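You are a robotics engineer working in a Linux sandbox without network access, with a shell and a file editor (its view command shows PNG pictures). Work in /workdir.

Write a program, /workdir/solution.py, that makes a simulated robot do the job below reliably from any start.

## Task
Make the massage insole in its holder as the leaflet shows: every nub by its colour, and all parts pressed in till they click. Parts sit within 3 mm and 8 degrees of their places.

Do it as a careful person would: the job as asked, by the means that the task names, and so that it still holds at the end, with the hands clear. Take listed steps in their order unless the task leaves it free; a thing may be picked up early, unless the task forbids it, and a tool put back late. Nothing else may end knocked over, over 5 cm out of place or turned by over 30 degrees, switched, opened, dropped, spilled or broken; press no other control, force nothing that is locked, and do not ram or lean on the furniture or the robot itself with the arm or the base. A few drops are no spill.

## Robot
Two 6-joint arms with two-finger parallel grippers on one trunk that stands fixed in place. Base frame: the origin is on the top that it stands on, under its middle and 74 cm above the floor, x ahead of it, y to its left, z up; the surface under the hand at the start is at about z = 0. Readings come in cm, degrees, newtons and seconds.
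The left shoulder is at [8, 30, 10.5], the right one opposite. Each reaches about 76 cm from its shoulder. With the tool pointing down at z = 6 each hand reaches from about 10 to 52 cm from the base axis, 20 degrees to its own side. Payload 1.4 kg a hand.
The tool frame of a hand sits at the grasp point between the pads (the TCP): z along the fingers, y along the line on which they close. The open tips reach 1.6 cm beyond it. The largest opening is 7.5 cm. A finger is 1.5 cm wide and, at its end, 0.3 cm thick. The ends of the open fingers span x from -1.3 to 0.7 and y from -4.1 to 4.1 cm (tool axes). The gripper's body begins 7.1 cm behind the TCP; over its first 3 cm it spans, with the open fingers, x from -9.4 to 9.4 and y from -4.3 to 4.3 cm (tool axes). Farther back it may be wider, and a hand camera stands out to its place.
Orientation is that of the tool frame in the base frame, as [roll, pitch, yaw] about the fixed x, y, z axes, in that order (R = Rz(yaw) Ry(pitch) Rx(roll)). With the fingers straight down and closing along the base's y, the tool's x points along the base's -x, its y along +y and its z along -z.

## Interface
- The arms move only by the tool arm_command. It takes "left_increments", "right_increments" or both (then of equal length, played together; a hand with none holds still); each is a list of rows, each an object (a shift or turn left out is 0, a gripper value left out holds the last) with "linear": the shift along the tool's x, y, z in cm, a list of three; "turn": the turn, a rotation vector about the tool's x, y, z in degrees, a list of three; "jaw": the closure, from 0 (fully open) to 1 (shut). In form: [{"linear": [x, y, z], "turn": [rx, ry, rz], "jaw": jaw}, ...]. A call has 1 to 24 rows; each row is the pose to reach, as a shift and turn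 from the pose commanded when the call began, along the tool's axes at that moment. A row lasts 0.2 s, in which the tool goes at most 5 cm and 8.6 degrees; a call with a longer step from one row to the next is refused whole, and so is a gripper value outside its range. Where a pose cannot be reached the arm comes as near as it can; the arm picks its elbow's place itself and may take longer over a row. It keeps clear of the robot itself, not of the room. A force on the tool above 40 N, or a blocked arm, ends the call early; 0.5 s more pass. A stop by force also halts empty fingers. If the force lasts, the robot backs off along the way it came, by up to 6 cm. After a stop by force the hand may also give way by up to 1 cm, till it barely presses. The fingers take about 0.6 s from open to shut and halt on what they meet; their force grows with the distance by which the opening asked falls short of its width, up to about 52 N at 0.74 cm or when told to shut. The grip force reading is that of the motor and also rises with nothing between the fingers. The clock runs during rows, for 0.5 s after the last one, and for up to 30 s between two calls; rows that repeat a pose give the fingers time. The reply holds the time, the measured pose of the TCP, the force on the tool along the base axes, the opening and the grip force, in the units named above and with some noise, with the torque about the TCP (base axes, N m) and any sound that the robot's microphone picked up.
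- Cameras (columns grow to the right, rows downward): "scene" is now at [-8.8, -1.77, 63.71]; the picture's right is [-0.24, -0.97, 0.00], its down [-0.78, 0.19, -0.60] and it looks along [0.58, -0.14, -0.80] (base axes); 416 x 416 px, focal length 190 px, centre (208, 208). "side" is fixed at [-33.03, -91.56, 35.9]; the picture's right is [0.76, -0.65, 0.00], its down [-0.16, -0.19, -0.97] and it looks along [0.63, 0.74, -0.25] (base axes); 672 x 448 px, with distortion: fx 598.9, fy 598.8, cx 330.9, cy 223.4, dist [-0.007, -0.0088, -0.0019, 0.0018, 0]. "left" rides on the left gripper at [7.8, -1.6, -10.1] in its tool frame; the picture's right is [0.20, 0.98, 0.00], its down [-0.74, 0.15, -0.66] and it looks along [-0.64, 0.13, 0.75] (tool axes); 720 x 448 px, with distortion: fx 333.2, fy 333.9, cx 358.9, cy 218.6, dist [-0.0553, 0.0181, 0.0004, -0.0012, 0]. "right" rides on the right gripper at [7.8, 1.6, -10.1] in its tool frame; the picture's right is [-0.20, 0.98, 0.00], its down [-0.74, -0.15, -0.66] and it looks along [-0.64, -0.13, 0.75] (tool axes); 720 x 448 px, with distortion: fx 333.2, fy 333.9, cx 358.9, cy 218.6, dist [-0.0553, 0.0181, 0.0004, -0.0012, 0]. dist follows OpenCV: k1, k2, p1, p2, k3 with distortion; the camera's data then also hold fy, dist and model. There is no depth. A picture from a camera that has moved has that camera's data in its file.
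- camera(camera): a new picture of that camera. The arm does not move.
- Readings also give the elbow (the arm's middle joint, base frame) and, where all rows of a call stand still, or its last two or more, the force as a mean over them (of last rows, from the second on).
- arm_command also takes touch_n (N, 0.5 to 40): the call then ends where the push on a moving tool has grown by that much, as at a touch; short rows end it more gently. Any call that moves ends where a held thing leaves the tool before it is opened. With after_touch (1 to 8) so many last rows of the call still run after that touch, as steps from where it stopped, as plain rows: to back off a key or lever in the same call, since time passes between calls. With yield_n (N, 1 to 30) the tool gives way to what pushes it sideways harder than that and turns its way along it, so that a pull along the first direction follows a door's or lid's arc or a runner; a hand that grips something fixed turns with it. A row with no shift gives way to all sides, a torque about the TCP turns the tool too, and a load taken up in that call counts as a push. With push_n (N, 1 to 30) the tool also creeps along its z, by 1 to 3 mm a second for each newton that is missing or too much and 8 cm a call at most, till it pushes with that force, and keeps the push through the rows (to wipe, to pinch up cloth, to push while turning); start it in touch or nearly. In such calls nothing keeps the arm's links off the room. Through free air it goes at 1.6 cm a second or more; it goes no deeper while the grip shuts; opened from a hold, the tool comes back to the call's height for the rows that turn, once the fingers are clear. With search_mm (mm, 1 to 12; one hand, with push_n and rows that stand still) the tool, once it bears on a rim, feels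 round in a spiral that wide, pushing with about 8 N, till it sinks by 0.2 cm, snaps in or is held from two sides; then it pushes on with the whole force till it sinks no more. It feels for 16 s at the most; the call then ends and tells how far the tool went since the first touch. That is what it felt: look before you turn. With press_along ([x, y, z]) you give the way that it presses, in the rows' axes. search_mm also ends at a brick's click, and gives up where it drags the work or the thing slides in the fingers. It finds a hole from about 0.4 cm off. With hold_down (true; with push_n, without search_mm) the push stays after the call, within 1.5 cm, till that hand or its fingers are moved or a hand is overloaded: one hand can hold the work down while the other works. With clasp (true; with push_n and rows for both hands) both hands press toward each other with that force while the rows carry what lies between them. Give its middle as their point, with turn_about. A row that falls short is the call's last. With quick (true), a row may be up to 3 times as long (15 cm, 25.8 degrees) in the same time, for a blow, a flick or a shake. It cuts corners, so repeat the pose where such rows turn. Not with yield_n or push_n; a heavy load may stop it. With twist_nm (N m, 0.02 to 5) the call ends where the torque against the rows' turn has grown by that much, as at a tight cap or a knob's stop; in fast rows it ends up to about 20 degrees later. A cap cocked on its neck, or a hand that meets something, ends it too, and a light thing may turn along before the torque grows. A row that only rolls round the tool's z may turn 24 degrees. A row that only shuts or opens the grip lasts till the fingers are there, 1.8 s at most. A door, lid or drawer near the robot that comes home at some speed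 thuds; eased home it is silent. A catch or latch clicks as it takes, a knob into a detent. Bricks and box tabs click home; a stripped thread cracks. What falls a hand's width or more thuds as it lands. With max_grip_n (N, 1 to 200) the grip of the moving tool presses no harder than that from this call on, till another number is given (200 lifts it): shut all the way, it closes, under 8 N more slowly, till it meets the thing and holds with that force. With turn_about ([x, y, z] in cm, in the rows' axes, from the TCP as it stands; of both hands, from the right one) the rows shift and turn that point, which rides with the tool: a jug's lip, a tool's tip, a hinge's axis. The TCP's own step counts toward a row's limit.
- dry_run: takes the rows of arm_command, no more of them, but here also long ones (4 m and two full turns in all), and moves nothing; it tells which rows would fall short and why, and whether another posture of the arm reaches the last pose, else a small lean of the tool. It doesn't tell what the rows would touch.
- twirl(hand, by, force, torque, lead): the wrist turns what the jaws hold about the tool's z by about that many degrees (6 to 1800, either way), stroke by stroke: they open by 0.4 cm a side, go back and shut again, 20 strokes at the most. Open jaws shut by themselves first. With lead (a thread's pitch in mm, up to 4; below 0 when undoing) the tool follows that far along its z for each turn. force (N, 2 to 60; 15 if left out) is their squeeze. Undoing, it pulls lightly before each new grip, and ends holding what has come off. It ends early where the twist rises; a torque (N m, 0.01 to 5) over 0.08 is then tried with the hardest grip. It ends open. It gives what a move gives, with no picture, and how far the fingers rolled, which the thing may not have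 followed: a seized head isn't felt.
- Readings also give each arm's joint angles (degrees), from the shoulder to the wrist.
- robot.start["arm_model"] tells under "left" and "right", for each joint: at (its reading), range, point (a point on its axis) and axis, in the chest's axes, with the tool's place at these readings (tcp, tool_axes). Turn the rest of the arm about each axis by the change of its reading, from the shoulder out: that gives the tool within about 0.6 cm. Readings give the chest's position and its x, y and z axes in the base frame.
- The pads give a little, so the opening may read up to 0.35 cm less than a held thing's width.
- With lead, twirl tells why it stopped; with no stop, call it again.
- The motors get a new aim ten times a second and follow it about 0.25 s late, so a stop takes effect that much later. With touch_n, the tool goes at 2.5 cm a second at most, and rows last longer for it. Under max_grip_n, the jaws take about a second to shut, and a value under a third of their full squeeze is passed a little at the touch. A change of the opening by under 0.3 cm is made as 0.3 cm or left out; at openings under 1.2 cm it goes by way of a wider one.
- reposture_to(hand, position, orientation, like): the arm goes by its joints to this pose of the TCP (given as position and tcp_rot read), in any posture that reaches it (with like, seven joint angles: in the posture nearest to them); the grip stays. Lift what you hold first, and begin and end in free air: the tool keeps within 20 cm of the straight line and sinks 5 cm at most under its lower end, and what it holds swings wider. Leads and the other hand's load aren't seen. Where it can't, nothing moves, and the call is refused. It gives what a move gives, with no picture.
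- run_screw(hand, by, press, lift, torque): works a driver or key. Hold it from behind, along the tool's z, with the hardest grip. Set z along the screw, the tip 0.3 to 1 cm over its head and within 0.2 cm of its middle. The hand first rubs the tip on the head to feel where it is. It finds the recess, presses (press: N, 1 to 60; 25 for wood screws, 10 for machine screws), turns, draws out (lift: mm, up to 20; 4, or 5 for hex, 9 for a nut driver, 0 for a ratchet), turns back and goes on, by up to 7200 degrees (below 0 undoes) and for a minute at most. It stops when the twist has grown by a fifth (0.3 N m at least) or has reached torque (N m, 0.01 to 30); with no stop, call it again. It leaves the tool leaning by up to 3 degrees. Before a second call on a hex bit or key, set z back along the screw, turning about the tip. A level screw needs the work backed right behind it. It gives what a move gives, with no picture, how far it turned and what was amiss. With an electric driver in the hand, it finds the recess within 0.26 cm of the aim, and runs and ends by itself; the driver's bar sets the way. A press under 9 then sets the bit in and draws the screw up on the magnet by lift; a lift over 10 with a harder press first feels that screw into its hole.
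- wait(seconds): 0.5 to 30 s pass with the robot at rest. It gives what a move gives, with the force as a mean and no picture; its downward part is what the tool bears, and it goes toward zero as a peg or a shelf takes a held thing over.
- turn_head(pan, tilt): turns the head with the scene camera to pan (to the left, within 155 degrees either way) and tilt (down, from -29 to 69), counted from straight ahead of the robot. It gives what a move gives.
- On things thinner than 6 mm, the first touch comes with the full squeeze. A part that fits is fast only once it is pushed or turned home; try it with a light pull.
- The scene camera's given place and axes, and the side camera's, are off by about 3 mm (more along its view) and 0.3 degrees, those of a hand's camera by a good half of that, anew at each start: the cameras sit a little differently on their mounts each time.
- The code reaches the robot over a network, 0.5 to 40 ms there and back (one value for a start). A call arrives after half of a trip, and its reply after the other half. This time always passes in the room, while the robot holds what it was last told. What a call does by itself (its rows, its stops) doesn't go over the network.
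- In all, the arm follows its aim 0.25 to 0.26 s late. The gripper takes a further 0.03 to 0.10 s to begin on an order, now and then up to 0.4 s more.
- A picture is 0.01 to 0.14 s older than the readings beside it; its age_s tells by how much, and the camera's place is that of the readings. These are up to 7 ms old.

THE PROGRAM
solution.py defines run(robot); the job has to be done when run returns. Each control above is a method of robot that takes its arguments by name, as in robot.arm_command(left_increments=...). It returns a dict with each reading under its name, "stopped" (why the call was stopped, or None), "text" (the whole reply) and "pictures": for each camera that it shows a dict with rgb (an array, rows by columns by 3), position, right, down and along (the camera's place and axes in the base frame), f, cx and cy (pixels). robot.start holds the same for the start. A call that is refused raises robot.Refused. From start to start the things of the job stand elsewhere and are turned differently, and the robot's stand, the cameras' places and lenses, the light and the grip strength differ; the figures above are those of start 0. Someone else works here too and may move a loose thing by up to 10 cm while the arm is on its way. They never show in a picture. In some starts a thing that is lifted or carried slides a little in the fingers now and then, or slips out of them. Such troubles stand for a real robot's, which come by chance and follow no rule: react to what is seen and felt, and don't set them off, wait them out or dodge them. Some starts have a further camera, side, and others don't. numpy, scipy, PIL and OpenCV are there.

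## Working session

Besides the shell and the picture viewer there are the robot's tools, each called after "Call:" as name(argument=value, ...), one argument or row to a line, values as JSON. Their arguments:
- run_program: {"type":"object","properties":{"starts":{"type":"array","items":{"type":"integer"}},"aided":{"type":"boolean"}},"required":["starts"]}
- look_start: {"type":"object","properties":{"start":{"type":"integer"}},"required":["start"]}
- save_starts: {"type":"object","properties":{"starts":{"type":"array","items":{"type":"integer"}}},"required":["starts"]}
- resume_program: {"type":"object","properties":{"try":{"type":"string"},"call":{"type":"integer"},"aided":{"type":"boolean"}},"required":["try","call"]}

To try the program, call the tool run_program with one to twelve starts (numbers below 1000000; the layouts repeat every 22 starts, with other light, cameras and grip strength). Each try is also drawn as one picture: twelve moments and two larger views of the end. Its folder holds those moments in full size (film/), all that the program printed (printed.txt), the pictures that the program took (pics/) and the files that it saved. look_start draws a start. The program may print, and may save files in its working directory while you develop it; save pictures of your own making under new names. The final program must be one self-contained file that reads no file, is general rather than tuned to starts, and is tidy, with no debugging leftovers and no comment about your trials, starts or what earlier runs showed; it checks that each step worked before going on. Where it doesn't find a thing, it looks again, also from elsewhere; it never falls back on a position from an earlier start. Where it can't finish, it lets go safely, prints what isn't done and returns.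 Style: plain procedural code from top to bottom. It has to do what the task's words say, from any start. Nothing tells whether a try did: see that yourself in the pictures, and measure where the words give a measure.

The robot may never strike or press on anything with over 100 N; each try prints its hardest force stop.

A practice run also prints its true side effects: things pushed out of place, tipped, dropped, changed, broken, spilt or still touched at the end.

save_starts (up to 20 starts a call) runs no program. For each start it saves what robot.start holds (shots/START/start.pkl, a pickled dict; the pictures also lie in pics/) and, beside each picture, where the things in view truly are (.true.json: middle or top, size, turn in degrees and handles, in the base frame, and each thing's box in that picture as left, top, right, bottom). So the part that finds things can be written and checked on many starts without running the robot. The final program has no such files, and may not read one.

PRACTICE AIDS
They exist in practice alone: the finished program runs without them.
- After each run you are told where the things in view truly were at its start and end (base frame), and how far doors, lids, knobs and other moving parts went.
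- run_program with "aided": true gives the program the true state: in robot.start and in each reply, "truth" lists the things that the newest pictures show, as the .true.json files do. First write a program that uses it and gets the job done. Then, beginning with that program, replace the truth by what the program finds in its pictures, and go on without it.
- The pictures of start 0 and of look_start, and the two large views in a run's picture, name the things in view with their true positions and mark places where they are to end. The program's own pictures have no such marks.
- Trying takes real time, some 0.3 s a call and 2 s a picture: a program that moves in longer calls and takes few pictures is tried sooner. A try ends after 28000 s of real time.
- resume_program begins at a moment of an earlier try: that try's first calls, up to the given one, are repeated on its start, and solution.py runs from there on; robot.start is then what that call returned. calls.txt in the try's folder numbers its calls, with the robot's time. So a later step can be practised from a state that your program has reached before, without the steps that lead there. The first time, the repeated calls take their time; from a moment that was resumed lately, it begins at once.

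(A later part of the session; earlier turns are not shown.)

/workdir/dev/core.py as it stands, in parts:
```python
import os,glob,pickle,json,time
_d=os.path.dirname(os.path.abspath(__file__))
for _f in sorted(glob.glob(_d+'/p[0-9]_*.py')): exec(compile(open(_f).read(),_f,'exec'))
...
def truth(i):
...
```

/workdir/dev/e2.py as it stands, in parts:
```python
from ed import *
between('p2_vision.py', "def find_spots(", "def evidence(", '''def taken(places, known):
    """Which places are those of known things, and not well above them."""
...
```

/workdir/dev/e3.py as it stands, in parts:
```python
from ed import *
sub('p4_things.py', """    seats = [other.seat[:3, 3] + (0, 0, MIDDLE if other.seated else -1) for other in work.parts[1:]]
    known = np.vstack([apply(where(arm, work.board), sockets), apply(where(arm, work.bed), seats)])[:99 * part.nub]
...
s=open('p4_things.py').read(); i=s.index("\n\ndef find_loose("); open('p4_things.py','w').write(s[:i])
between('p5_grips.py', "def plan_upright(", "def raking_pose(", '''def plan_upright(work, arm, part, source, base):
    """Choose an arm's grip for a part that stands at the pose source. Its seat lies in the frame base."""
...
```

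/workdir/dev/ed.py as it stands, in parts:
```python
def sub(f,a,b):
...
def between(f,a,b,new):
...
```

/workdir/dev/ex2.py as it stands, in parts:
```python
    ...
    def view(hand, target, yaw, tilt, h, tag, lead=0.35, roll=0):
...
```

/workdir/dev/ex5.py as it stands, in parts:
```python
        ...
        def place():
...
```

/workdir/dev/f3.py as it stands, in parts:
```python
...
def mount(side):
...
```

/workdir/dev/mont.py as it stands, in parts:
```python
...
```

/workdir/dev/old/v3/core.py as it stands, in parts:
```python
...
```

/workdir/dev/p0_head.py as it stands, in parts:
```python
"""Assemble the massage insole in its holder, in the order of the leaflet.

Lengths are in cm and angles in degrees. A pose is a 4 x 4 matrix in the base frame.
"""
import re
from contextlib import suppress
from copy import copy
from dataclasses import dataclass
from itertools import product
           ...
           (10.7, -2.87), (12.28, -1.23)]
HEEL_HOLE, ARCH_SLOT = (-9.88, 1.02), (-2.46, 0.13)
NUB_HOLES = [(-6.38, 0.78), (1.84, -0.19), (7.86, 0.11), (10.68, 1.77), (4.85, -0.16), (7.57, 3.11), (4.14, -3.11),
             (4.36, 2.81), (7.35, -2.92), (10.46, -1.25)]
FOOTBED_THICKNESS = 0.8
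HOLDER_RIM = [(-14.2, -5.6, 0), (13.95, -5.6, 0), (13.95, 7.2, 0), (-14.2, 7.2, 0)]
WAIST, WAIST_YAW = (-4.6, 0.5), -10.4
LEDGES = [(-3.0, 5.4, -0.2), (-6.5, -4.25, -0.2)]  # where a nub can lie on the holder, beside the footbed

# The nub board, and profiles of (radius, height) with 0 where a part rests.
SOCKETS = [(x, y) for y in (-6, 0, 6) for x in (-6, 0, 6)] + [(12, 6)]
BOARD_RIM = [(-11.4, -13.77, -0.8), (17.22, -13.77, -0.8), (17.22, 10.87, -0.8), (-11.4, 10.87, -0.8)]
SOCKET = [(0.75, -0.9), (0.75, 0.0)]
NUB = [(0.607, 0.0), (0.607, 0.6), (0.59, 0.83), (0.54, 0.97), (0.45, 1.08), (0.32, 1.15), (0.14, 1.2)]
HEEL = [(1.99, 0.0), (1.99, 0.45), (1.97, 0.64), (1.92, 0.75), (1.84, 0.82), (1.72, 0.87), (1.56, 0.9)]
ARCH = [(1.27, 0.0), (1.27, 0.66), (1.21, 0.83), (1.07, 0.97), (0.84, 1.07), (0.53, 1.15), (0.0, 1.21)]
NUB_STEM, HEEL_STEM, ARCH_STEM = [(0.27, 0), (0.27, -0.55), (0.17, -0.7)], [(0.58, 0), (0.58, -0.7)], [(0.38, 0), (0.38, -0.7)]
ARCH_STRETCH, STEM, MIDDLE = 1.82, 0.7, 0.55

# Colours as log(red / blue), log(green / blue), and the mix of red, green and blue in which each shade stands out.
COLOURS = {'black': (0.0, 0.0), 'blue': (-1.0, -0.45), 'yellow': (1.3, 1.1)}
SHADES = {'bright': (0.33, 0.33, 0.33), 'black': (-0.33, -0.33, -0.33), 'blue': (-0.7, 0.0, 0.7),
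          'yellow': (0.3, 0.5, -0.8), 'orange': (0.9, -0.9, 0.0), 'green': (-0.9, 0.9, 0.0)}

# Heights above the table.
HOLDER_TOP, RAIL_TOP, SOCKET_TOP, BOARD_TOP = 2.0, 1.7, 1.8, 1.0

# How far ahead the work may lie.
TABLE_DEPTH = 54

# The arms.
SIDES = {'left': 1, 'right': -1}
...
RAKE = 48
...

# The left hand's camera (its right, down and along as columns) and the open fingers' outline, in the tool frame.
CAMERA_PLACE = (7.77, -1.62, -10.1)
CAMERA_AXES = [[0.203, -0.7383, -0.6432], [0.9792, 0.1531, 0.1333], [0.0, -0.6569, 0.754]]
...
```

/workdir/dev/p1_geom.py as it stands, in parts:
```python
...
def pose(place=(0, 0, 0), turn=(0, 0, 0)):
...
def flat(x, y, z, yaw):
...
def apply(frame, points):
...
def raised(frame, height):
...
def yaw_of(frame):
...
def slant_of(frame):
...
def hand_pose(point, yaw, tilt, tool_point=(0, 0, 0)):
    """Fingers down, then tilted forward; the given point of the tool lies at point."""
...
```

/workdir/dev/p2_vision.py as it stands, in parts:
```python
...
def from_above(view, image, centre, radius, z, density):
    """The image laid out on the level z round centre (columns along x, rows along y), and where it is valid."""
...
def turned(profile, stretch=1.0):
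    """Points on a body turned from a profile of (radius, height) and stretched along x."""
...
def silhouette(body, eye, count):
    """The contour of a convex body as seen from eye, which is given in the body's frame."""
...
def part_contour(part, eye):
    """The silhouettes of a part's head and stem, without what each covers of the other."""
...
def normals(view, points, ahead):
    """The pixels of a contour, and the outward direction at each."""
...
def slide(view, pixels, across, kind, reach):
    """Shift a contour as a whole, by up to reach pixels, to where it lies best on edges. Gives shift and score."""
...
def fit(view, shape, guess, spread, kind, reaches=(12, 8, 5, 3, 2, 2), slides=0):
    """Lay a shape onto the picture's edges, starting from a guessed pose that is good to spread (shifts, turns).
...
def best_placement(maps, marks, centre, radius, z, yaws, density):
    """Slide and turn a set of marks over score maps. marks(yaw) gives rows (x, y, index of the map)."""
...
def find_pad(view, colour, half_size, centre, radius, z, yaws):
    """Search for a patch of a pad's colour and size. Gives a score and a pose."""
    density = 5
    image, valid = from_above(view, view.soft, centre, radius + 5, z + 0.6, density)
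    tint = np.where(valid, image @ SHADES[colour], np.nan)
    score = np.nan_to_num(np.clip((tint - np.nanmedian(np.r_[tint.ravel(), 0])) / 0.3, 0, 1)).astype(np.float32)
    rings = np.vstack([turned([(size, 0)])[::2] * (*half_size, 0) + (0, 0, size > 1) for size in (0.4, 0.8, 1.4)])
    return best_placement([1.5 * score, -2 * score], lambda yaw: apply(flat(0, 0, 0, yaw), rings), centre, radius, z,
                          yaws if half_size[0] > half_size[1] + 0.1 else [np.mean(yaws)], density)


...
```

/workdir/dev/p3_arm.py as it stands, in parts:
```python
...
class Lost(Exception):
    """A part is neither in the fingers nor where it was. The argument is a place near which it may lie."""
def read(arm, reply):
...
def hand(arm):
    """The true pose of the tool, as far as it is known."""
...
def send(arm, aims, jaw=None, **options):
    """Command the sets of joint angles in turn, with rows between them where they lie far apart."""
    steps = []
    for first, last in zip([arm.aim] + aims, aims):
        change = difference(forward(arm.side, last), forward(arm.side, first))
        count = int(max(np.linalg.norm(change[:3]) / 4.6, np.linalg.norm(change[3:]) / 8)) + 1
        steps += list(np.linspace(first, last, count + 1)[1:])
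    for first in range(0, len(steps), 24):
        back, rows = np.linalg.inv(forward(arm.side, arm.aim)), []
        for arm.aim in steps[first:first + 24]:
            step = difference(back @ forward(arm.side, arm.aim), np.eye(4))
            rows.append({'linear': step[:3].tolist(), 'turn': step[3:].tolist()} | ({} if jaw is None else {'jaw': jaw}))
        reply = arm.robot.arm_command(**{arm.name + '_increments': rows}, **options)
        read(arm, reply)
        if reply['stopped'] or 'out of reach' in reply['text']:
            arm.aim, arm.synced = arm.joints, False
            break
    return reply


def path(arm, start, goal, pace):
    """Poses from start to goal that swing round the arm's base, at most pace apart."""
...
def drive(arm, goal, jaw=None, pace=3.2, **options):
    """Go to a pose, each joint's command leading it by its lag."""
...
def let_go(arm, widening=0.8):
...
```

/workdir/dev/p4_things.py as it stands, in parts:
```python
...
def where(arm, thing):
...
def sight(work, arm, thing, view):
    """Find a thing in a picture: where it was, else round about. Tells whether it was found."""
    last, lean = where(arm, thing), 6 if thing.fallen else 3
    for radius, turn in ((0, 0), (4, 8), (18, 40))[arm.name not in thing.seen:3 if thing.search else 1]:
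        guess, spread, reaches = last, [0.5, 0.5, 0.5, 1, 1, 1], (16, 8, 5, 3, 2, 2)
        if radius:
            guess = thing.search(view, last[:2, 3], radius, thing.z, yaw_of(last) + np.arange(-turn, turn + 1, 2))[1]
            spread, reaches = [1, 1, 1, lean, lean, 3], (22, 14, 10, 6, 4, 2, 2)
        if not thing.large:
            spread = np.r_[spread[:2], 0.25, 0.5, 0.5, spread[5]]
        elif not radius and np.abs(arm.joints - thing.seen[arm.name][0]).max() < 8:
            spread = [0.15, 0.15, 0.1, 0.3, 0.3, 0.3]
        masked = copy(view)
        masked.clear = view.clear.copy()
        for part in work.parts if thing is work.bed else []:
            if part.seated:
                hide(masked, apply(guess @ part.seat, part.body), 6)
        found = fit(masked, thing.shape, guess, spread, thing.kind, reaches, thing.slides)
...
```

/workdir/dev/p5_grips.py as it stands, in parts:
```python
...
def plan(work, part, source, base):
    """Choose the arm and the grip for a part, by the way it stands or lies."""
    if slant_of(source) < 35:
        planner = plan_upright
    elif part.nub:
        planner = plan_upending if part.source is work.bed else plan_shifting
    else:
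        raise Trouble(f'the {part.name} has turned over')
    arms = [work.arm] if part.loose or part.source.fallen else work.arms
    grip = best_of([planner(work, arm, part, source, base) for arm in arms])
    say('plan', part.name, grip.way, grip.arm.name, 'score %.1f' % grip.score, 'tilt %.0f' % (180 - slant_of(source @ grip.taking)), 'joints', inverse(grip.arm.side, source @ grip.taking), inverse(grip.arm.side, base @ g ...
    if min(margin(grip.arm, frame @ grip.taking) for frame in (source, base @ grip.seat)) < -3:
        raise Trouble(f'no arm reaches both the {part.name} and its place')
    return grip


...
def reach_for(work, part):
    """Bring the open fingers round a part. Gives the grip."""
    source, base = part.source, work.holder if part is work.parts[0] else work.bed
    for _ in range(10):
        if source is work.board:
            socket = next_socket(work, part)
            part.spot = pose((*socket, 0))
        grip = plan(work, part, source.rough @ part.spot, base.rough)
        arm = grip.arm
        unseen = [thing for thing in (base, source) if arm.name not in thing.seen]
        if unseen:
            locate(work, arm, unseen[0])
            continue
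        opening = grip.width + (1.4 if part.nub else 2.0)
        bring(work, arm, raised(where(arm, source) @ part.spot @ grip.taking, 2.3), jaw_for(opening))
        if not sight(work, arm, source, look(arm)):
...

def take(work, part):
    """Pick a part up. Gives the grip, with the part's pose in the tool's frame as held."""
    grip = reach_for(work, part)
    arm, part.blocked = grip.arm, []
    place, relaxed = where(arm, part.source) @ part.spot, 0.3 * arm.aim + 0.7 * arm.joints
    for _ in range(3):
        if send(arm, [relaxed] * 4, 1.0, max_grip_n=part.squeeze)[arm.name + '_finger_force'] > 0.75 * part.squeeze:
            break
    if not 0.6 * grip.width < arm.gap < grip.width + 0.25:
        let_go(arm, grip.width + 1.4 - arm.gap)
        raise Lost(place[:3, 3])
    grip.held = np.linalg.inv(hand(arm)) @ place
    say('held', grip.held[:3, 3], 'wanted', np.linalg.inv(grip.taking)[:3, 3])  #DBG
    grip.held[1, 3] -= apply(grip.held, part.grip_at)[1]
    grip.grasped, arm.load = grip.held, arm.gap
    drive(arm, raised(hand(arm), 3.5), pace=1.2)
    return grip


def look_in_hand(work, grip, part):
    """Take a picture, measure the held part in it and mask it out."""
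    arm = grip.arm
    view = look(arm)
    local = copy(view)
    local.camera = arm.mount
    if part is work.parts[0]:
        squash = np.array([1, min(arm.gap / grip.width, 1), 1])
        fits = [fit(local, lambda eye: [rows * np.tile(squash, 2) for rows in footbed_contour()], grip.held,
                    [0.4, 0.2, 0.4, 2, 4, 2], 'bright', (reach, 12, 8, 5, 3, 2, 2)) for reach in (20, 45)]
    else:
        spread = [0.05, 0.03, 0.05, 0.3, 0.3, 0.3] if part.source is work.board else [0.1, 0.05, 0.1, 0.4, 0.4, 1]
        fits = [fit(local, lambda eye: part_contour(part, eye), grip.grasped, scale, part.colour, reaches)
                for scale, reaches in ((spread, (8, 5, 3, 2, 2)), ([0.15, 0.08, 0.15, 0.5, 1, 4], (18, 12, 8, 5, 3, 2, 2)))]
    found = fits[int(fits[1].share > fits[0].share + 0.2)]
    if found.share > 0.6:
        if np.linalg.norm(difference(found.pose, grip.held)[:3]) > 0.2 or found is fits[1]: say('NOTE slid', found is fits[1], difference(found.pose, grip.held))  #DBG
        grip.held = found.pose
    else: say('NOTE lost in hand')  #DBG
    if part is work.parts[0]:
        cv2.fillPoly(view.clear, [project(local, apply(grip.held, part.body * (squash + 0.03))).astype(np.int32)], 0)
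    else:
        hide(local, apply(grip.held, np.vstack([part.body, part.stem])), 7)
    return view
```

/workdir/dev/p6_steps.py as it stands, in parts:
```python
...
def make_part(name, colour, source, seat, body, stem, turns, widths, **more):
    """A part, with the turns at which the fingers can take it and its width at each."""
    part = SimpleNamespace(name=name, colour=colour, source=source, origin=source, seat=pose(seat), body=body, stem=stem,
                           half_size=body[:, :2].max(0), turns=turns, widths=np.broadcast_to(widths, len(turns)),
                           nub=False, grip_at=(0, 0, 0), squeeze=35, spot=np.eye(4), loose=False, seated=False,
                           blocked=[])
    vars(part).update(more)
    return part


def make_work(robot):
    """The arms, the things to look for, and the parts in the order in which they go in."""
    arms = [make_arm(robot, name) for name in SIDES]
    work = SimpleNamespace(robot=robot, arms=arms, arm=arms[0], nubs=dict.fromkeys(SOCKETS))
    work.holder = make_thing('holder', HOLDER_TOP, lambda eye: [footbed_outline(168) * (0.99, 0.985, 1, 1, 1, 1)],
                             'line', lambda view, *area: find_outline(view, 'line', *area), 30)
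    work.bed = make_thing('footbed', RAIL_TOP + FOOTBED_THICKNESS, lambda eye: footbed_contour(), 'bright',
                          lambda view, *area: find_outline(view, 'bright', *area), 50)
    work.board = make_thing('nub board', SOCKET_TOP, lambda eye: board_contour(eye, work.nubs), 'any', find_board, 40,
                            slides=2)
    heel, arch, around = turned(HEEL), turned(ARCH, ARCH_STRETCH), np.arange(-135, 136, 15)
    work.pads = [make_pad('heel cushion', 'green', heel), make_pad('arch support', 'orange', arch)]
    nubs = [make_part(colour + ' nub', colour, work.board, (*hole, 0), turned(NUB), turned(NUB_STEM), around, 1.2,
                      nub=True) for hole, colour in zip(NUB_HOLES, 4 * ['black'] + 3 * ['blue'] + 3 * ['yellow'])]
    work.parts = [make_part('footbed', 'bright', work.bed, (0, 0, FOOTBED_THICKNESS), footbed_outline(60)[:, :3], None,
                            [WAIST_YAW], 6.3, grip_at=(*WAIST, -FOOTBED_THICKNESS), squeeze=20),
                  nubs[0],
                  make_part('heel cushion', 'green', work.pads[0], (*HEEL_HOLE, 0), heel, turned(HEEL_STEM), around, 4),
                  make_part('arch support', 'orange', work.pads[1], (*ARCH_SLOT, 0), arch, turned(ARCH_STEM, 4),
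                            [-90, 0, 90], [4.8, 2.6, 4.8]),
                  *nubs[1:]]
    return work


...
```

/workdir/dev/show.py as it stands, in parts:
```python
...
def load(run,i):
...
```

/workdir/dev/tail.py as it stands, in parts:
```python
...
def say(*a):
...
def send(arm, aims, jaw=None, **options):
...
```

```bash
cd /workdir/runs; sed -n 146,153p 022_start0/log.txt | cut -c1-200; echo; grep -n "survey\|INSTALL arch" 024_start30/log.txt | head; awk '/INSTALL arch/{f=1} f{print; n++} n>50{exit}' 024_start30/log.txt | grep -v send | cut -c1-190; cd ../dev; python3 show.py 024_start30 2 1 - 25 26 27 28
```

```text
  send t=95.6 right 6 0.65  at [ 25.43 -17.41   7.4 ] slack [ 0.42 -0.95  0.82 -0.52  0.54 -0.47] F [1.3, 1.6, -0.2] gap 2.57 0.1  
LOOK 22 right
  fit 22 black n 35 share 0.70 at [ 25.29 -17.66   3.22] yaw 3.6 slant 14.1 moved [-0.14  0.26 -0.24 -0.13 -0.14  0.11] sd [0.05 0.02 0.1  0.49 0.49 1.  ]
  send t=97.3 right 5 None  at [ 25.24 -17.14   4.93] slack [ 0.36  0.31  0.69 -0.46  0.63  0.34] F [-0.1, -0.2, 0.6] gap 2.57 0.0  
  send t=98.6 right 4 1.0 {'max_grip_n': 35} at [ 25.19 -17.2    4.84] slack [ 0.07 -0.    0.02 -0.07  0.08  0.06] F [-0.3, 0.0, 0.7] gap 1.21 29.7  
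held [ 0.06 -0.04  1.68] wanted [ 0.1  -0.    1.82]
  send t=100.0 right 4 None  at [ 25.18 -17.29   8.31] slack [ 0.19 -0.57 -0.63  0.34  0.05  0.18] F [-0.2, -0.2, -1.0] gap 1.21 30.0  
  send t=101.7 right 6 None  at [ 25.16 -18.28   6.75] slack [-0.32 -0.84  0.76 -0.56 -0.41  0.39] F [2.1, 1.3, 0.4] gap 1.19 30.1  

7:survey holder 0.68 [32.67  7.67  2.  ] -3
8:survey footbed 1.00 [31.33 27.    2.5 ] 3
9:survey nub board 1.00 [ 26.5 -19.    1.8] -3
10:survey heel cushion 0.87 [23.8 39.6  1.8] 0
11:survey arch support 0.68 [35.  40.   1.8] 33
218:INSTALL arch support
230:survey arch support 0.69 [35.  39.4  1.8] -27
INSTALL arch support
plan arch support upright left score 13.7 tilt 0 joints [-20.8   20.03 101.51  58.46  90.    12.2 ] [36.9  24.97 92.16 62.87 90.   31.81]
LOOK 25 left
  fit 25 orange n 22 share 0.37 at [36.45 39.9   1.76] yaw 21.2 slant 0.0 moved [-0.55 -0.1  -0.04 -0.05  0.   -3.76] sd [0.14 0.07 0.19 0.5  0.5  2.33]
  fit 25 orange n 8 share 0.13 at [37.43 40.75  1.83] yaw 53.3 slant 0.0 moved [ 0.43  0.55  0.03 -0.01  0.    0.31] sd [0.12 0.06 0.24 0.5  0.5  1.99]
LOOK 26 left
  fit 26 orange n 30 share 0.50 at [37.05 39.95  1.72] yaw 19.3 slant 0.2 moved [-0.15  0.15 -0.08 -0.14  0.17 -5.73] sd [0.16 0.21 0.18 0.49 0.49 2.32]
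  fit 26 orange n 12 share 0.20 at [37.56 40.53  1.88] yaw 53.2 slant 0.0 moved [ 0.36  0.93  0.08 -0.03  0.03  0.16] sd [0.19 0.23 0.22 0.5  0.5  1.97]
survey arch support 0.69 [35.  39.4  1.8] -27
LOOK 27 left
  fit 27 orange n 36 share 0.60 at [37.53 39.79  1.95] yaw -12.1 slant 0.1 moved [ 0.53 -0.01  0.15  0.06 -0.07  6.88] sd [0.12 0.08 0.2  0.5  0.49 1.03]
  fit 27 orange n 15 share 0.25 at [36.41 40.57  1.82] yaw -55.7 slant 0.1 moved [-0.59  0.37  0.02  0.06 -0.01 -0.67] sd [0.16 0.06 0.23 0.5  0.5  1.93]
LOOK 28 left
  fit 28 orange n 22 share 0.37 at [36.22 40.24  1.86] yaw -21.2 slant 0.0 moved [ 0.22  0.24  0.06  0.01 -0.04  3.85] sd [0.32 0.05 0.2  0.5  0.48 2.39]
  fit 28 orange n 9 share 0.15 at [37.68 39.28  1.93] yaw -54.9 slant 0.0 moved [ 0.88 -0.52  0.13  0.03 -0.02  0.1 ] sd [0.34 0.05 0.22 0.49 0.49 2.28]
NOTE lost at [35.  39.4  1.8]
LOOK 29 left
LOOK 30 left
LOOK 31 left
scan arch support [0.25 0.22 0.18 0.19 0.25 0.22] [37.13 39.96  2.39] slant 2 heading 55
LOOK 32 left
LOOK 33 left
LOOK 34 left
scan arch support [0.22 0.22 0.22 0.23 0.   0.21] [36.93 40.08  2.64] slant 4 heading 116
plan arch support upright left score 13.7 tilt 0 joints [-16.07  23.6   95.8   60.6   90.   -14.92] [36.9  24.97 92.16 62.87 90.   31.81]
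LOOK 35 left
  fit 35 orange n 59 share 0.98 at [37.1  40.02  1.99] yaw 0.4 slant 0.1 moved [ 0.19 -0.09 -0.1   0.02  0.08 -0.79] sd [0.02 0.01 0.03 0.47 0.43 0.27]
held [-0.04 -0.03  1.86] wanted [0.1  0.   1.82]
LOOK 36 left
  fit 36 orange n 36 share 1.00 at [-0.05 -0.01  1.88] yaw -179.8 slant 179.8 moved [-0.01 -0.01  0.02  0.07 -0.07  0.18] sd [0.02 0.01 0.04 0.39 0.36 0.4 ]
  fit 36 orange n 36 share 1.00 at [-0.06 -0.01  1.9 ] yaw -179.7 slant 179.6 moved [-0.02 -0.01  0.04  0.12 -0.31  0.27] sd [0.03 0.01 0.05 0.49 0.7  0.45]
  fit 36 bright n 112 share 1.00 at [33.99  7.66  2.88] yaw -5.2 slant 0.7 moved [-0.09  0.23  0.05 -0.3  -0.33 -0.14] sd [0.01 0.   0.02 0.34 0.08 0.04]
  learn left [-0.01  0.03 -0.35 -2.59  0.68  1.69] left over z 0.06 slant 0.59
```

View /workdir/tmp/a.png

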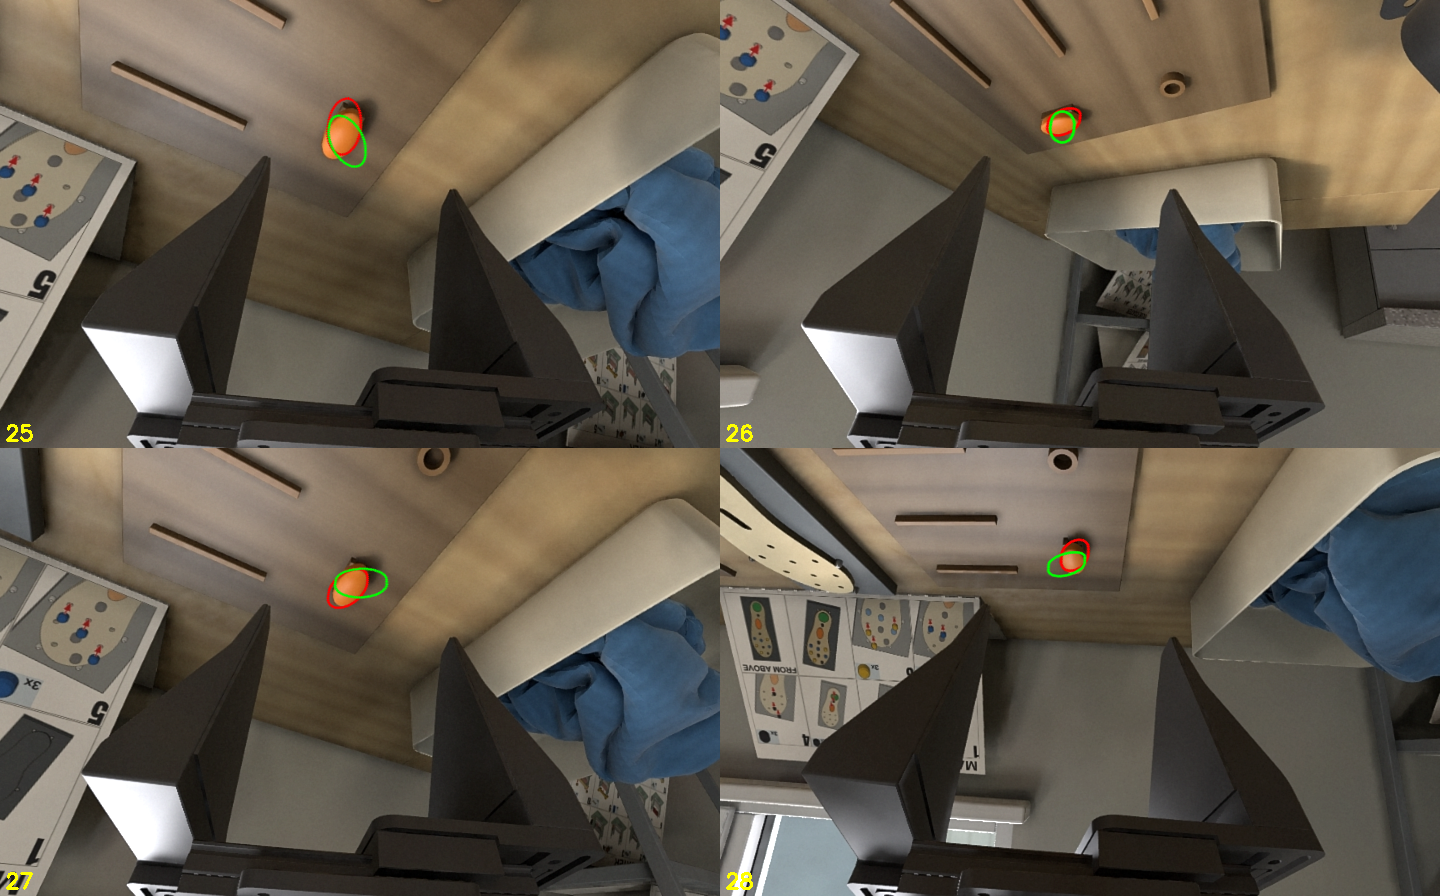

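```bash
cd /workdir/dev; cat core.py | head -40; cat ed.py; cat > d7.py <<'E'
import re,sys
from show import *
import importlib
data=[]
for f in sorted(glob.glob('/workdir/runs/02[2-4]*/log.txt'))+sorted(glob.glob('/workdir/runs/01[89]*/log.txt')):
    L=open(f).read().split('\n'); run=os.path.dirname(f)
    try: i0=[i for i,l in enumerate(L) if l.startswith('INSTALL arch')][0]
    except IndexError: continue
    views=[]; good=None
    for l in L[i0:]:
        if l.startswith('held'): break
        if l.startswith('LOOK'): views.append(int(l.split()[1]))
        m=re.match(r'  fit (\d+) orange n \d+ share (\S+) at \[(.*?)\] yaw (\S+)',l)
        if m and float(m[2])>0.9: good=(np.array(m[3].split(),float),float(m[4]))
    if good: data+=[(run,v,good) for v in views]
print(len(data))
pickle.dump(data,open('arch.pkl','wb'))
E
python3 d7.py
```

```text
import os,glob,pickle,json,time
_d=os.path.dirname(os.path.abspath(__file__))
for _f in sorted(glob.glob(_d+'/p[0-9]_*.py')): exec(compile(open(_f).read(),_f,'exec'))
np.set_printoptions(linewidth=200,precision=2,suppress=True)
def shot(i): return pickle.load(open(f'{_d}/../shots/{i}/start.pkl','rb'))
def truth(i):
    out=[]
    for f in glob.glob(f'{_d}/../shots/{i}/pics/*.true.json'):
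        for t in json.load(open(f))['things']:
            if not any(t['name']==o['name'] and t['centre']==o['centre'] for o in out): out.append(t)
    return out
def tpose(things,name):
    t=[t for t in things if t['name']==name][0]
    if name=='insole holder': return flat(*t['centre'][:2],2.0,t['yaw']+90)@pose((0,-.8,0))
    return flat(*t['centre'][:2],t['foot_top_z'][1],t['yaw']+90)
def sub(f,a,b):
    s=open(f).read(); assert s.count(a)==1,(f,a,s.count(a)); open(f,'w').write(s.replace(a,b))
def between(f,a,b,new):
    s=open(f).read(); i=s.index(a); j=s.index(b,i) if b else len(s); open(f,'w').write(s[:i]+new+s[j:])
108
```

```bash
cd /workdir/dev; cat > d8.py <<'E'
from show import *
data=pickle.load(open('arch.pkl','rb'))
body=turned(ARCH,ARCH_STRETCH); hs=body[:,:2].max(0)
shape=lambda eye:[silhouette(body,eye,60)]
def fp(view,centre,radius,z,yaws,sizes,wts=(1.5,-2),th=0.3):
    density = 5
    image, valid = from_above(view, view.soft, centre, radius + 5, z + 0.6, density)
    tint = np.where(valid, image @ SHADES['orange'], np.nan)
    score = np.nan_to_num(np.clip((tint - np.nanmedian(np.r_[tint.ravel(), 0])) / th, 0, 1)).astype(np.float32)
    rings = np.vstack([turned([(size, 0)])[::2] * (*hs, 0) + (0, 0, size > 1) for size in sizes])
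    return best_placement([wts[0] * score, wts[1] * score], lambda yaw: apply(flat(0, 0, 0, yaw), rings), centre, radius, z, yaws, density)
def byslide(view,place,yaws):
    def sc(yaw):
        fr=flat(*place[:3,3],yaw)
        rows=silhouette(body,apply(np.linalg.inv(fr),view.camera[:3,3]),40)
        px,ac=normals(view,apply(fr,rows[:,:3]),apply(fr,rows[:,:3]+.05*rows[:,3:]))
        return slide(view,px,ac,'orange',10)[1]
    return flat(*place[:3,3],max(yaws,key=sc))
rng=np.random.default_rng(0)
res={k:[] for k in 'abcde'}
for run,i,(p,y) in data:
    v=load(run,i); y0=y+rng.uniform(-30,30); c=p[:2]+rng.uniform(-2,2,2)
    yaws=y0+np.arange(-40,41,2)
    a=fp(v,c,4,1.8,yaws,(0.4,0.8,1.4))[1]
    b=fp(v,c,4,1.8,yaws,(0.5,0.95,1.25))[1]
    cc=byslide(v,a,yaws[::3])
    d=fp(v,c,4,1.8,yaws,(0.5,0.95,1.25),th=0.6)[1]
    for k,g,sp in (('a',a,3),('b',b,10),('c',cc,6),('d',d,10),('e',a,20)):
        f=fit(v,shape,g,[1,1,.25,.5,.5,sp],'orange',(22,14,10,6,4,2,2))
        res[k].append((abs(yaw_of(g)-y),f.share,abs(yaw_of(f.pose)-y)))
for k,r in res.items():
    r=np.array(r); print(k,'seed err',np.percentile(r[:,0],[50,90,100]),'ok',(r[:,1]>.75).mean(),'wrong ok',((r[:,1]>.75)&(r[:,2]>6)).sum())
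E
python3 d8.py
```

```text
a seed err [ 7.13 53.65 67.4 ] ok 0.6388888888888888 wrong ok 1
b seed err [ 3.48 51.91 62.7 ] ok 0.8333333333333334 wrong ok 0
c seed err [ 2.03  9.88 40.22] ok 0.9351851851851852 wrong ok 0
d seed err [ 4.97 52.22 67.4 ] ok 0.8333333333333334 wrong ok 0
e seed err [ 7.13 53.65 67.4 ] ok 0.8981481481481481 wrong ok 0
```

```bash
cd /workdir/dev; python3 - <<'E'
s=open('d8.py').read()
s=s.replace("(('a',a,3),('b',b,10),('c',cc,6),('d',d,10),('e',a,20))","(('a',a,40),('b',b,20),('c',cc,20),('d',fp(v,c,4,1.8,np.array([y0]),(0.4,0.8,1.4))[1],20),('e',byslide(v,fp(v,c,4,1.8,np.array([y0]),(0.4,0.8,1.4))[1],yaws[::3]),20))")
s=s.replace("        res[k].append(","        if k=='e' and f.share<=.75: print(run[-12:],i,'%.2f'%f.share,f.count,'%.0f %.0f'%(yaw_of(g)-y,yaw_of(f.pose)-y))\n        res[k].append(")
exec(s)
E
```

```text
s/022_start0 65 0.00 0 40 40
/023_start32 24 0.00 0 9 9
/023_start36 22 0.00 0 -35 -35
/023_start37 18 0.00 0 10 10
/023_start42 30 0.00 0 -25 -25
/023_start43 25 0.00 0 -5 -5
/024_start41 22 0.00 0 -3 -3
a seed err [ 7.13 53.65 67.4 ] ok 0.9351851851851852 wrong ok 0
b seed err [ 3.48 51.91 62.7 ] ok 0.9166666666666666 wrong ok 0
c seed err [ 2.03  9.88 40.22] ok 0.9351851851851852 wrong ok 0
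d seed err [15.8  27.11 29.7 ] ok 0.9351851851851852 wrong ok 0
e seed err [ 1.98  9.28 40.22] ok 0.9351851851851852 wrong ok 0
```

```bash
cd /workdir/dev; mkdir -p old/v5; cp p[0-9]_*.py tail.py old/v5/; python3 - <<'E'
from ed import *
sub('p2_vision.py','''    return best_placement([1.5 * score, -2 * score], lambda yaw: apply(flat(0, 0, 0, yaw), rings), centre, radius, z,
                          yaws if half_size[0] > half_size[1] + 0.1 else [np.mean(yaws)], density)''','''    return best_placement([1.5 * score, -2 * score], lambda yaw: apply(flat(0, 0, 0, yaw), rings), centre, radius, z,
                          [np.mean(yaws)], density)''')
sub('p2_vision.py','"""Search for a patch of a pad\'s colour and size. Gives a score and a pose."""','"""Search for a patch of a pad\'s colour and size. Gives a score and a pose, whose yaw is only a guess."""')
sub('p4_things.py','spread = np.r_[spread[:2], 0.25, 0.5, 0.5, spread[5]]','spread = np.r_[spread[:2], 0.25, 0.5, 0.5, 30 if radius else 1]')
sub('p5_grips.py','''            if source is work.board:
                del work.nubs[socket]
            return grip
''','''            return grip
''')
between('p5_grips.py','def take(work, part):','def look_in_hand','''def take(work, part):
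    """Pick a part up, anew if the fingers find nothing or more than the part. Gives the grip."""
    for _ in range(2 if part.loose else 5):
        grip = reach_for(work, part)
        arm, part.blocked = grip.arm, []
        place, relaxed = where(arm, part.source) @ part.spot, 0.3 * arm.aim + 0.7 * arm.joints
        for _ in range(3):
            reply = send(arm, [relaxed] * 4, 1.0, max_grip_n=part.squeeze)
            if reply[arm.name + '_finger_force'] > 0.75 * part.squeeze:
                break
        too_wide = arm.gap > grip.width + (0.25 if part.loose else -0.03)
        if part.source is work.board and not too_wide:
            del work.nubs[tuple(part.spot[:2, 3])]
        if arm.gap > 0.6 * grip.width and not too_wide:
            grip.held = np.linalg.inv(hand(arm)) @ place
            say('held', grip.held[:3, 3], 'wanted', np.linalg.inv(grip.taking)[:3, 3])  #DBG
            grip.held[1, 3] -= apply(grip.held, part.grip_at)[1]
            grip.grasped, arm.load = grip.held, arm.gap
            drive(arm, raised(hand(arm), 3.5), pace=1.2)
            return grip
        say('NOTE bad grip', arm.gap)  #DBG
        let_go(arm, grip.width + 1.4 - arm.gap)
    raise Lost(place[:3, 3])


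''')
E
grep -n "socket" p5_grips.py
```

```text
109:def next_socket(work, part):
110:    """The socket of the next nub of a part's colour."""
111:    sockets = [socket for colour in (part.colour, None) for socket in work.nubs if work.nubs[socket] == colour]
112:    if not sockets:
114:    return sockets[0]
122:            socket = next_socket(work, part)
123:            part.spot = pose((*socket, 0))
141:        if source is work.board and work.nubs[socket] != part.colour:
```

```bash
cd /workdir/dev; cat > final.sh <<'E'
#!/bin/bash
cd /workdir/dev; cat p[0-9]_*.py | grep -v '#DBG$' > ../solution.py; python3 -m py_compile ../solution.py && wc -l ../solution.py
awk 'length>120{print FILENAME": "FNR": "length}' ../solution.py; grep -n "say(\|DBG" ../solution.py
E
chmod +x final.sh; for f in p[0-9]_*.py; do awk 'length>120 && !/#DBG$/{print FILENAME": "FNR": "$0}' $f; done; grep -n "RAKE\|PARK_\|HOLDER_RIM\|LEDGES\|WAIST\|RAIL_TOP\|BOARD_TOP\|TABLE_DEPTH" p[1-9]_*.py | cut -c1-140; cd ../runs; grep -h -B1 "^held" 02[34]*/log.txt | grep -o "gap 1\.[0-9]* [0-9]*" | awk '{print $2}' | sort | uniq -c
```

```text
p0_head.py: 39: NUB_STEM, HEEL_STEM, ARCH_STEM = [(0.27, 0), (0.27, -0.55), (0.17, -0.7)], [(0.58, 0), (0.58, -0.7)], [(0.38, 0), (0.38, -0.7)]
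p3_arm.py: 28:     mount[:3, :3] = Rotation.from_matrix(np.multiply(CAMERA_AXES, [[side, 1, 1], [1, side, side], [side, 1, 1]])).as_matrix()
p3_arm.py: 82:             rows.append({'linear': step[:3].tolist(), 'turn': step[3:].tolist()} | ({} if jaw is None else {'jaw': jaw}))
p4_things.py: 49:         if found.share > (0.6 if thing.fallen else 0.75) and found.count > least and (thing.fallen or slant_of(found.pose) < 10):
p5_grips.py: 189:                 for scale, reaches in ((spread, (8, 5, 3, 2, 2)), ([0.15, 0.08, 0.15, 0.5, 1, 4], (18, 12, 8, 5, 3, 2, 2)))]
p6_steps.py: 200:     part = SimpleNamespace(name=name, colour=colour, source=source, origin=source, seat=pose(seat), body=body, stem=stem,
p2_vision.py:52:    return sample(image, pixels), in_sight(view, pixels) & (x < TABLE_DEPTH)
p2_vision.py:299:    ring, scores = turned([(1, 0)])[::3, :2], 1.0 * (places[..., 0] < TABLE_DEPTH) * ~taken(places, known)
p3_arm.py:33:    arm.park = flat(6, 30 * side, 0, PARK_SWING * side) @ hand_pose((PARK_RADIUS, 0, PARK_HEIGHT), 0, 15)
p3_arm.py:162:        travel(arm, arm.park, height=PARK_HEIGHT - 2)
p4_things.py:80:    work.arm, height = arm, PARK_HEIGHT - 2 if parked(arm) else height
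p5_grips.py:64:    return hand_pose(middle, heading, RAKE, (0.25, 0, 1.35))
p5_grips.py:80:    ledge = max(LEDGES, key=lambda ledge: comfort(arm, base @ raking_pose(ledge, 0)))
p6_steps.py:19:        rim = fit(view, lambda eye: [straight_edges(HOLDER_RIM, (60, 20, 60))], where(arm, holder),
p6_steps.py:142:    if np.linalg.norm(middle - LEDGES, axis=1).min() < 1.2 and slant_of(local) > 75 and abs(heading_of(local)) < 25:
p6_steps.py:144:        part.spot = flat(*middle[:2], LEDGES[0][2], heading_of(local)) @ pose((MIDDLE, 0, 0), (0, -90, 0))
p6_steps.py:214:    work.bed = make_thing('footbed', RAIL_TOP + FOOTBED_THICKNESS, lambda eye: footbed_contour(), 'bright',
p6_steps.py:223:                            [WAIST_YAW], 6.3, grip_at=(*WAIST, -FOOTBED_THICKNESS), squeeze=20),
      1 1.08
     12 1.09
     31 1.1
     20 1.11
     92 1.12
      5 1.13
      2 1.14
      1 1.15
      1 1.3
```

```bash
cd /workdir/dev; python3 - <<'E'
from ed import *
sub('p5_grips.py',"too_wide = arm.gap > grip.width + (0.25 if part.loose else -0.03)","too_wide = arm.gap > grip.width + (0.25 if part.loose else 0)")
between('p0_head.py','"""Assemble','import re','''"""Assemble the massage insole in its holder, in the order of the leaflet.

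The head's camera finds the things roughly. The hands' cameras find them exactly, by laying their known outlines onto
the edges in a picture. A part is set into its hole by light touches, and is pressed till its click is heard.

Lengths are in cm, angles in degrees and forces in N. A pose is a 4 x 4 matrix, in the base frame if no other is named.
"""
''')
between('p0_head.py','HEEL_HOLE, ARCH_SLOT','# Colours as','''FOOTBED_THICKNESS = 0.8
WAIST, WAIST_YAW = (-4.6, 0.5), -10.4
HEEL_HOLE, ARCH_SLOT = (-9.88, 1.02), (-2.46, 0.13)
HOLDER_RIM = [(-14.2, -5.6, 0), (13.95, -5.6, 0), (13.95, 7.2, 0), (-14.2, 7.2, 0)]
LEDGES = [(-3.0, 5.4, -0.2), (-6.5, -4.25, -0.2)]  # where a nub can lie on the holder, beside the footbed

# The nubs' holes with the colours that the leaflet gives them.
NUB_HOLES = {(-6.38, 0.78): 'black', (1.84, -0.19): 'black', (7.86, 0.11): 'black', (10.68, 1.77): 'black',
             (4.85, -0.16): 'blue', (7.57, 3.11): 'blue', (4.14, -3.11): 'blue',
             (4.36, 2.81): 'yellow', (7.35, -2.92): 'yellow', (10.46, -1.25): 'yellow'}

# The board that the nubs stand on, in its own frame: z = 0 on the tops of its sockets.
SOCKETS = [(x, y) for y in (-6, 0, 6) for x in (-6, 0, 6)] + [(12, 6)]
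BOARD_RIM = [(-11.4, -13.77, -0.8), (17.22, -13.77, -0.8), (17.22, 10.87, -0.8), (-11.4, 10.87, -0.8)]

# Profiles of (radius, height), with 0 where a part rests. The arch support is such a shape, stretched along x.
SOCKET = [(0.75, -0.9), (0.75, 0.0)]
NUB = [(0.607, 0.0), (0.607, 0.6), (0.59, 0.83), (0.54, 0.97), (0.45, 1.08), (0.32, 1.15), (0.14, 1.2)]
HEEL = [(1.99, 0.0), (1.99, 0.45), (1.97, 0.64), (1.92, 0.75), (1.84, 0.82), (1.72, 0.87), (1.56, 0.9)]
ARCH = [(1.27, 0.0), (1.27, 0.66), (1.21, 0.83), (1.07, 0.97), (0.84, 1.07), (0.53, 1.15), (0.0, 1.21)]
NUB_STEM = [(0.27, 0), (0.27, -0.55), (0.17, -0.7)]
HEEL_STEM = [(0.58, 0), (0.58, -0.7)]
ARCH_STEM = [(0.38, 0), (0.38, -0.7)]
ARCH_STRETCH = 1.82
STEM, MIDDLE = 0.7, 0.55  # a stem's length, and the height of a head's middle

''')
between('p0_head.py','# Heights above','# The left hand','''# Heights above the table, and how far ahead it reaches.
HOLDER_TOP, RAIL_TOP, SOCKET_TOP = 2.0, 1.7, 1.8
TABLE_DEPTH = 54

# The arms: their links, the ranges of their joints, and where each waits while the other one works.
SIDES = {'left': 1, 'right': -1}
UPPER_ARM, FOREARM, WRIST, ELBOW_STRAIGHT = 26.4, 25.22, 7.48, 13.76
TCP_FROM_WRIST = np.array([4.4, 0.0, 16.5])
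JOINT_LOW = np.array([-140, -85, 15, -87, 5, -115])
JOINT_HIGH = np.array([140, 115, 170, 87, 175, 115])
PARK_HEIGHT, PARK_RADIUS, PARK_SWING = 19.0, 30.0, 50.0

# How far friction leaves each joint behind its command, and its stiffness in N m for a degree.
LAG = np.array([0.28, 0.45, 0.62, 0.48, 0.45, 0.38])
STIFFNESS = np.array([1.4, 1.4, 1.4, 0.175, 0.175, 0.175])

''')
sub('p5_grips.py','return hand_pose(middle, heading, RAKE, (0.25, 0, 1.35))','return hand_pose(middle, heading, 48, (0.25, 0, 1.35))')
sub('p6_steps.py',"nub=True) for hole, colour in zip(NUB_HOLES, 4 * ['black'] + 3 * ['blue'] + 3 * ['yellow'])]","nub=True) for hole, colour in NUB_HOLES.items()]")
sub('p6_steps.py','''    part = SimpleNamespace(name=name, colour=colour, source=source, origin=source, seat=pose(seat), body=body, stem=stem,
                           half_size=body[:, :2].max(0), turns=turns, widths=np.broadcast_to(widths, len(turns)),
                           nub=False, grip_at=(0, 0, 0), squeeze=35, spot=np.eye(4), loose=False, seated=False,
                           blocked=[])
''','''    part = SimpleNamespace(name=name, colour=colour, origin=source, source=source, spot=np.eye(4), seat=pose(seat),
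                           body=body, stem=stem, half_size=body[:, :2].max(0), nub=False,
                           turns=turns, widths=np.broadcast_to(widths, len(turns)), grip_at=(0, 0, 0), squeeze=35,
                           loose=False, seated=False, blocked=[])
''')
sub('p6_steps.py','''    """A part, with the turns at which the fingers can take it and its width at each."""
''','''    """A part that is to go from a spot on the thing source to its seat. The fingers can take it at the given turns."""
''')
sub('p3_arm.py','''    mount[:3, :3] = Rotation.from_matrix(np.multiply(CAMERA_AXES, [[side, 1, 1], [1, side, side], [side, 1, 1]])).as_matrix()
''','''    mirror = [[side, 1, 1], [1, side, side], [side, 1, 1]]
    mount[:3, :3] = Rotation.from_matrix(np.multiply(CAMERA_AXES, mirror)).as_matrix()
''')
sub('p3_arm.py','''    steps = []
    for first, last in zip([arm.aim] + aims, aims):''','''    steps, closure = [], {} if jaw is None else {'jaw': jaw}
    for first, last in zip([arm.aim] + aims, aims):''')
sub('p3_arm.py',"""rows.append({'linear': step[:3].tolist(), 'turn': step[3:].tolist()} | ({} if jaw is None else {'jaw': jaw}))""","""rows.append({'linear': step[:3].tolist(), 'turn': step[3:].tolist(), **closure})""")
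sub('p4_things.py','''        if found.share > (0.6 if thing.fallen else 0.75) and found.count > least and (thing.fallen or slant_of(found.pose) < 10):
''','''        plausible = found.share > 0.6 if thing.fallen else found.share > 0.75 and slant_of(found.pose) < 10
        if plausible and found.count > least:
''')
sub('p5_grips.py','''        spread = [0.05, 0.03, 0.05, 0.3, 0.3, 0.3] if part.source is work.board else [0.1, 0.05, 0.1, 0.4, 0.4, 1]
        fits = [fit(local, lambda eye: part_contour(part, eye), grip.grasped, scale, part.colour, reaches)
                for scale, reaches in ((spread, (8, 5, 3, 2, 2)), ([0.15, 0.08, 0.15, 0.5, 1, 4], (18, 12, 8, 5, 3, 2, 2)))]
''','''        firm = [0.05, 0.03, 0.05, 0.3, 0.3, 0.3] if part.source is work.board else [0.1, 0.05, 0.1, 0.4, 0.4, 1]
        slid = [0.15, 0.08, 0.15, 0.5, 1, 4]
        fits = [fit(local, lambda eye: part_contour(part, eye), grip.grasped, spread, part.colour, reaches)
                for spread, reaches in ((firm, (8, 5, 3, 2, 2)), (slid, (18, 12, 8, 5, 3, 2, 2)))]
''')
E
./final.sh; ./build.sh tail.py
```

```text
1366 ../solution.py
1427 ../solution.py
```

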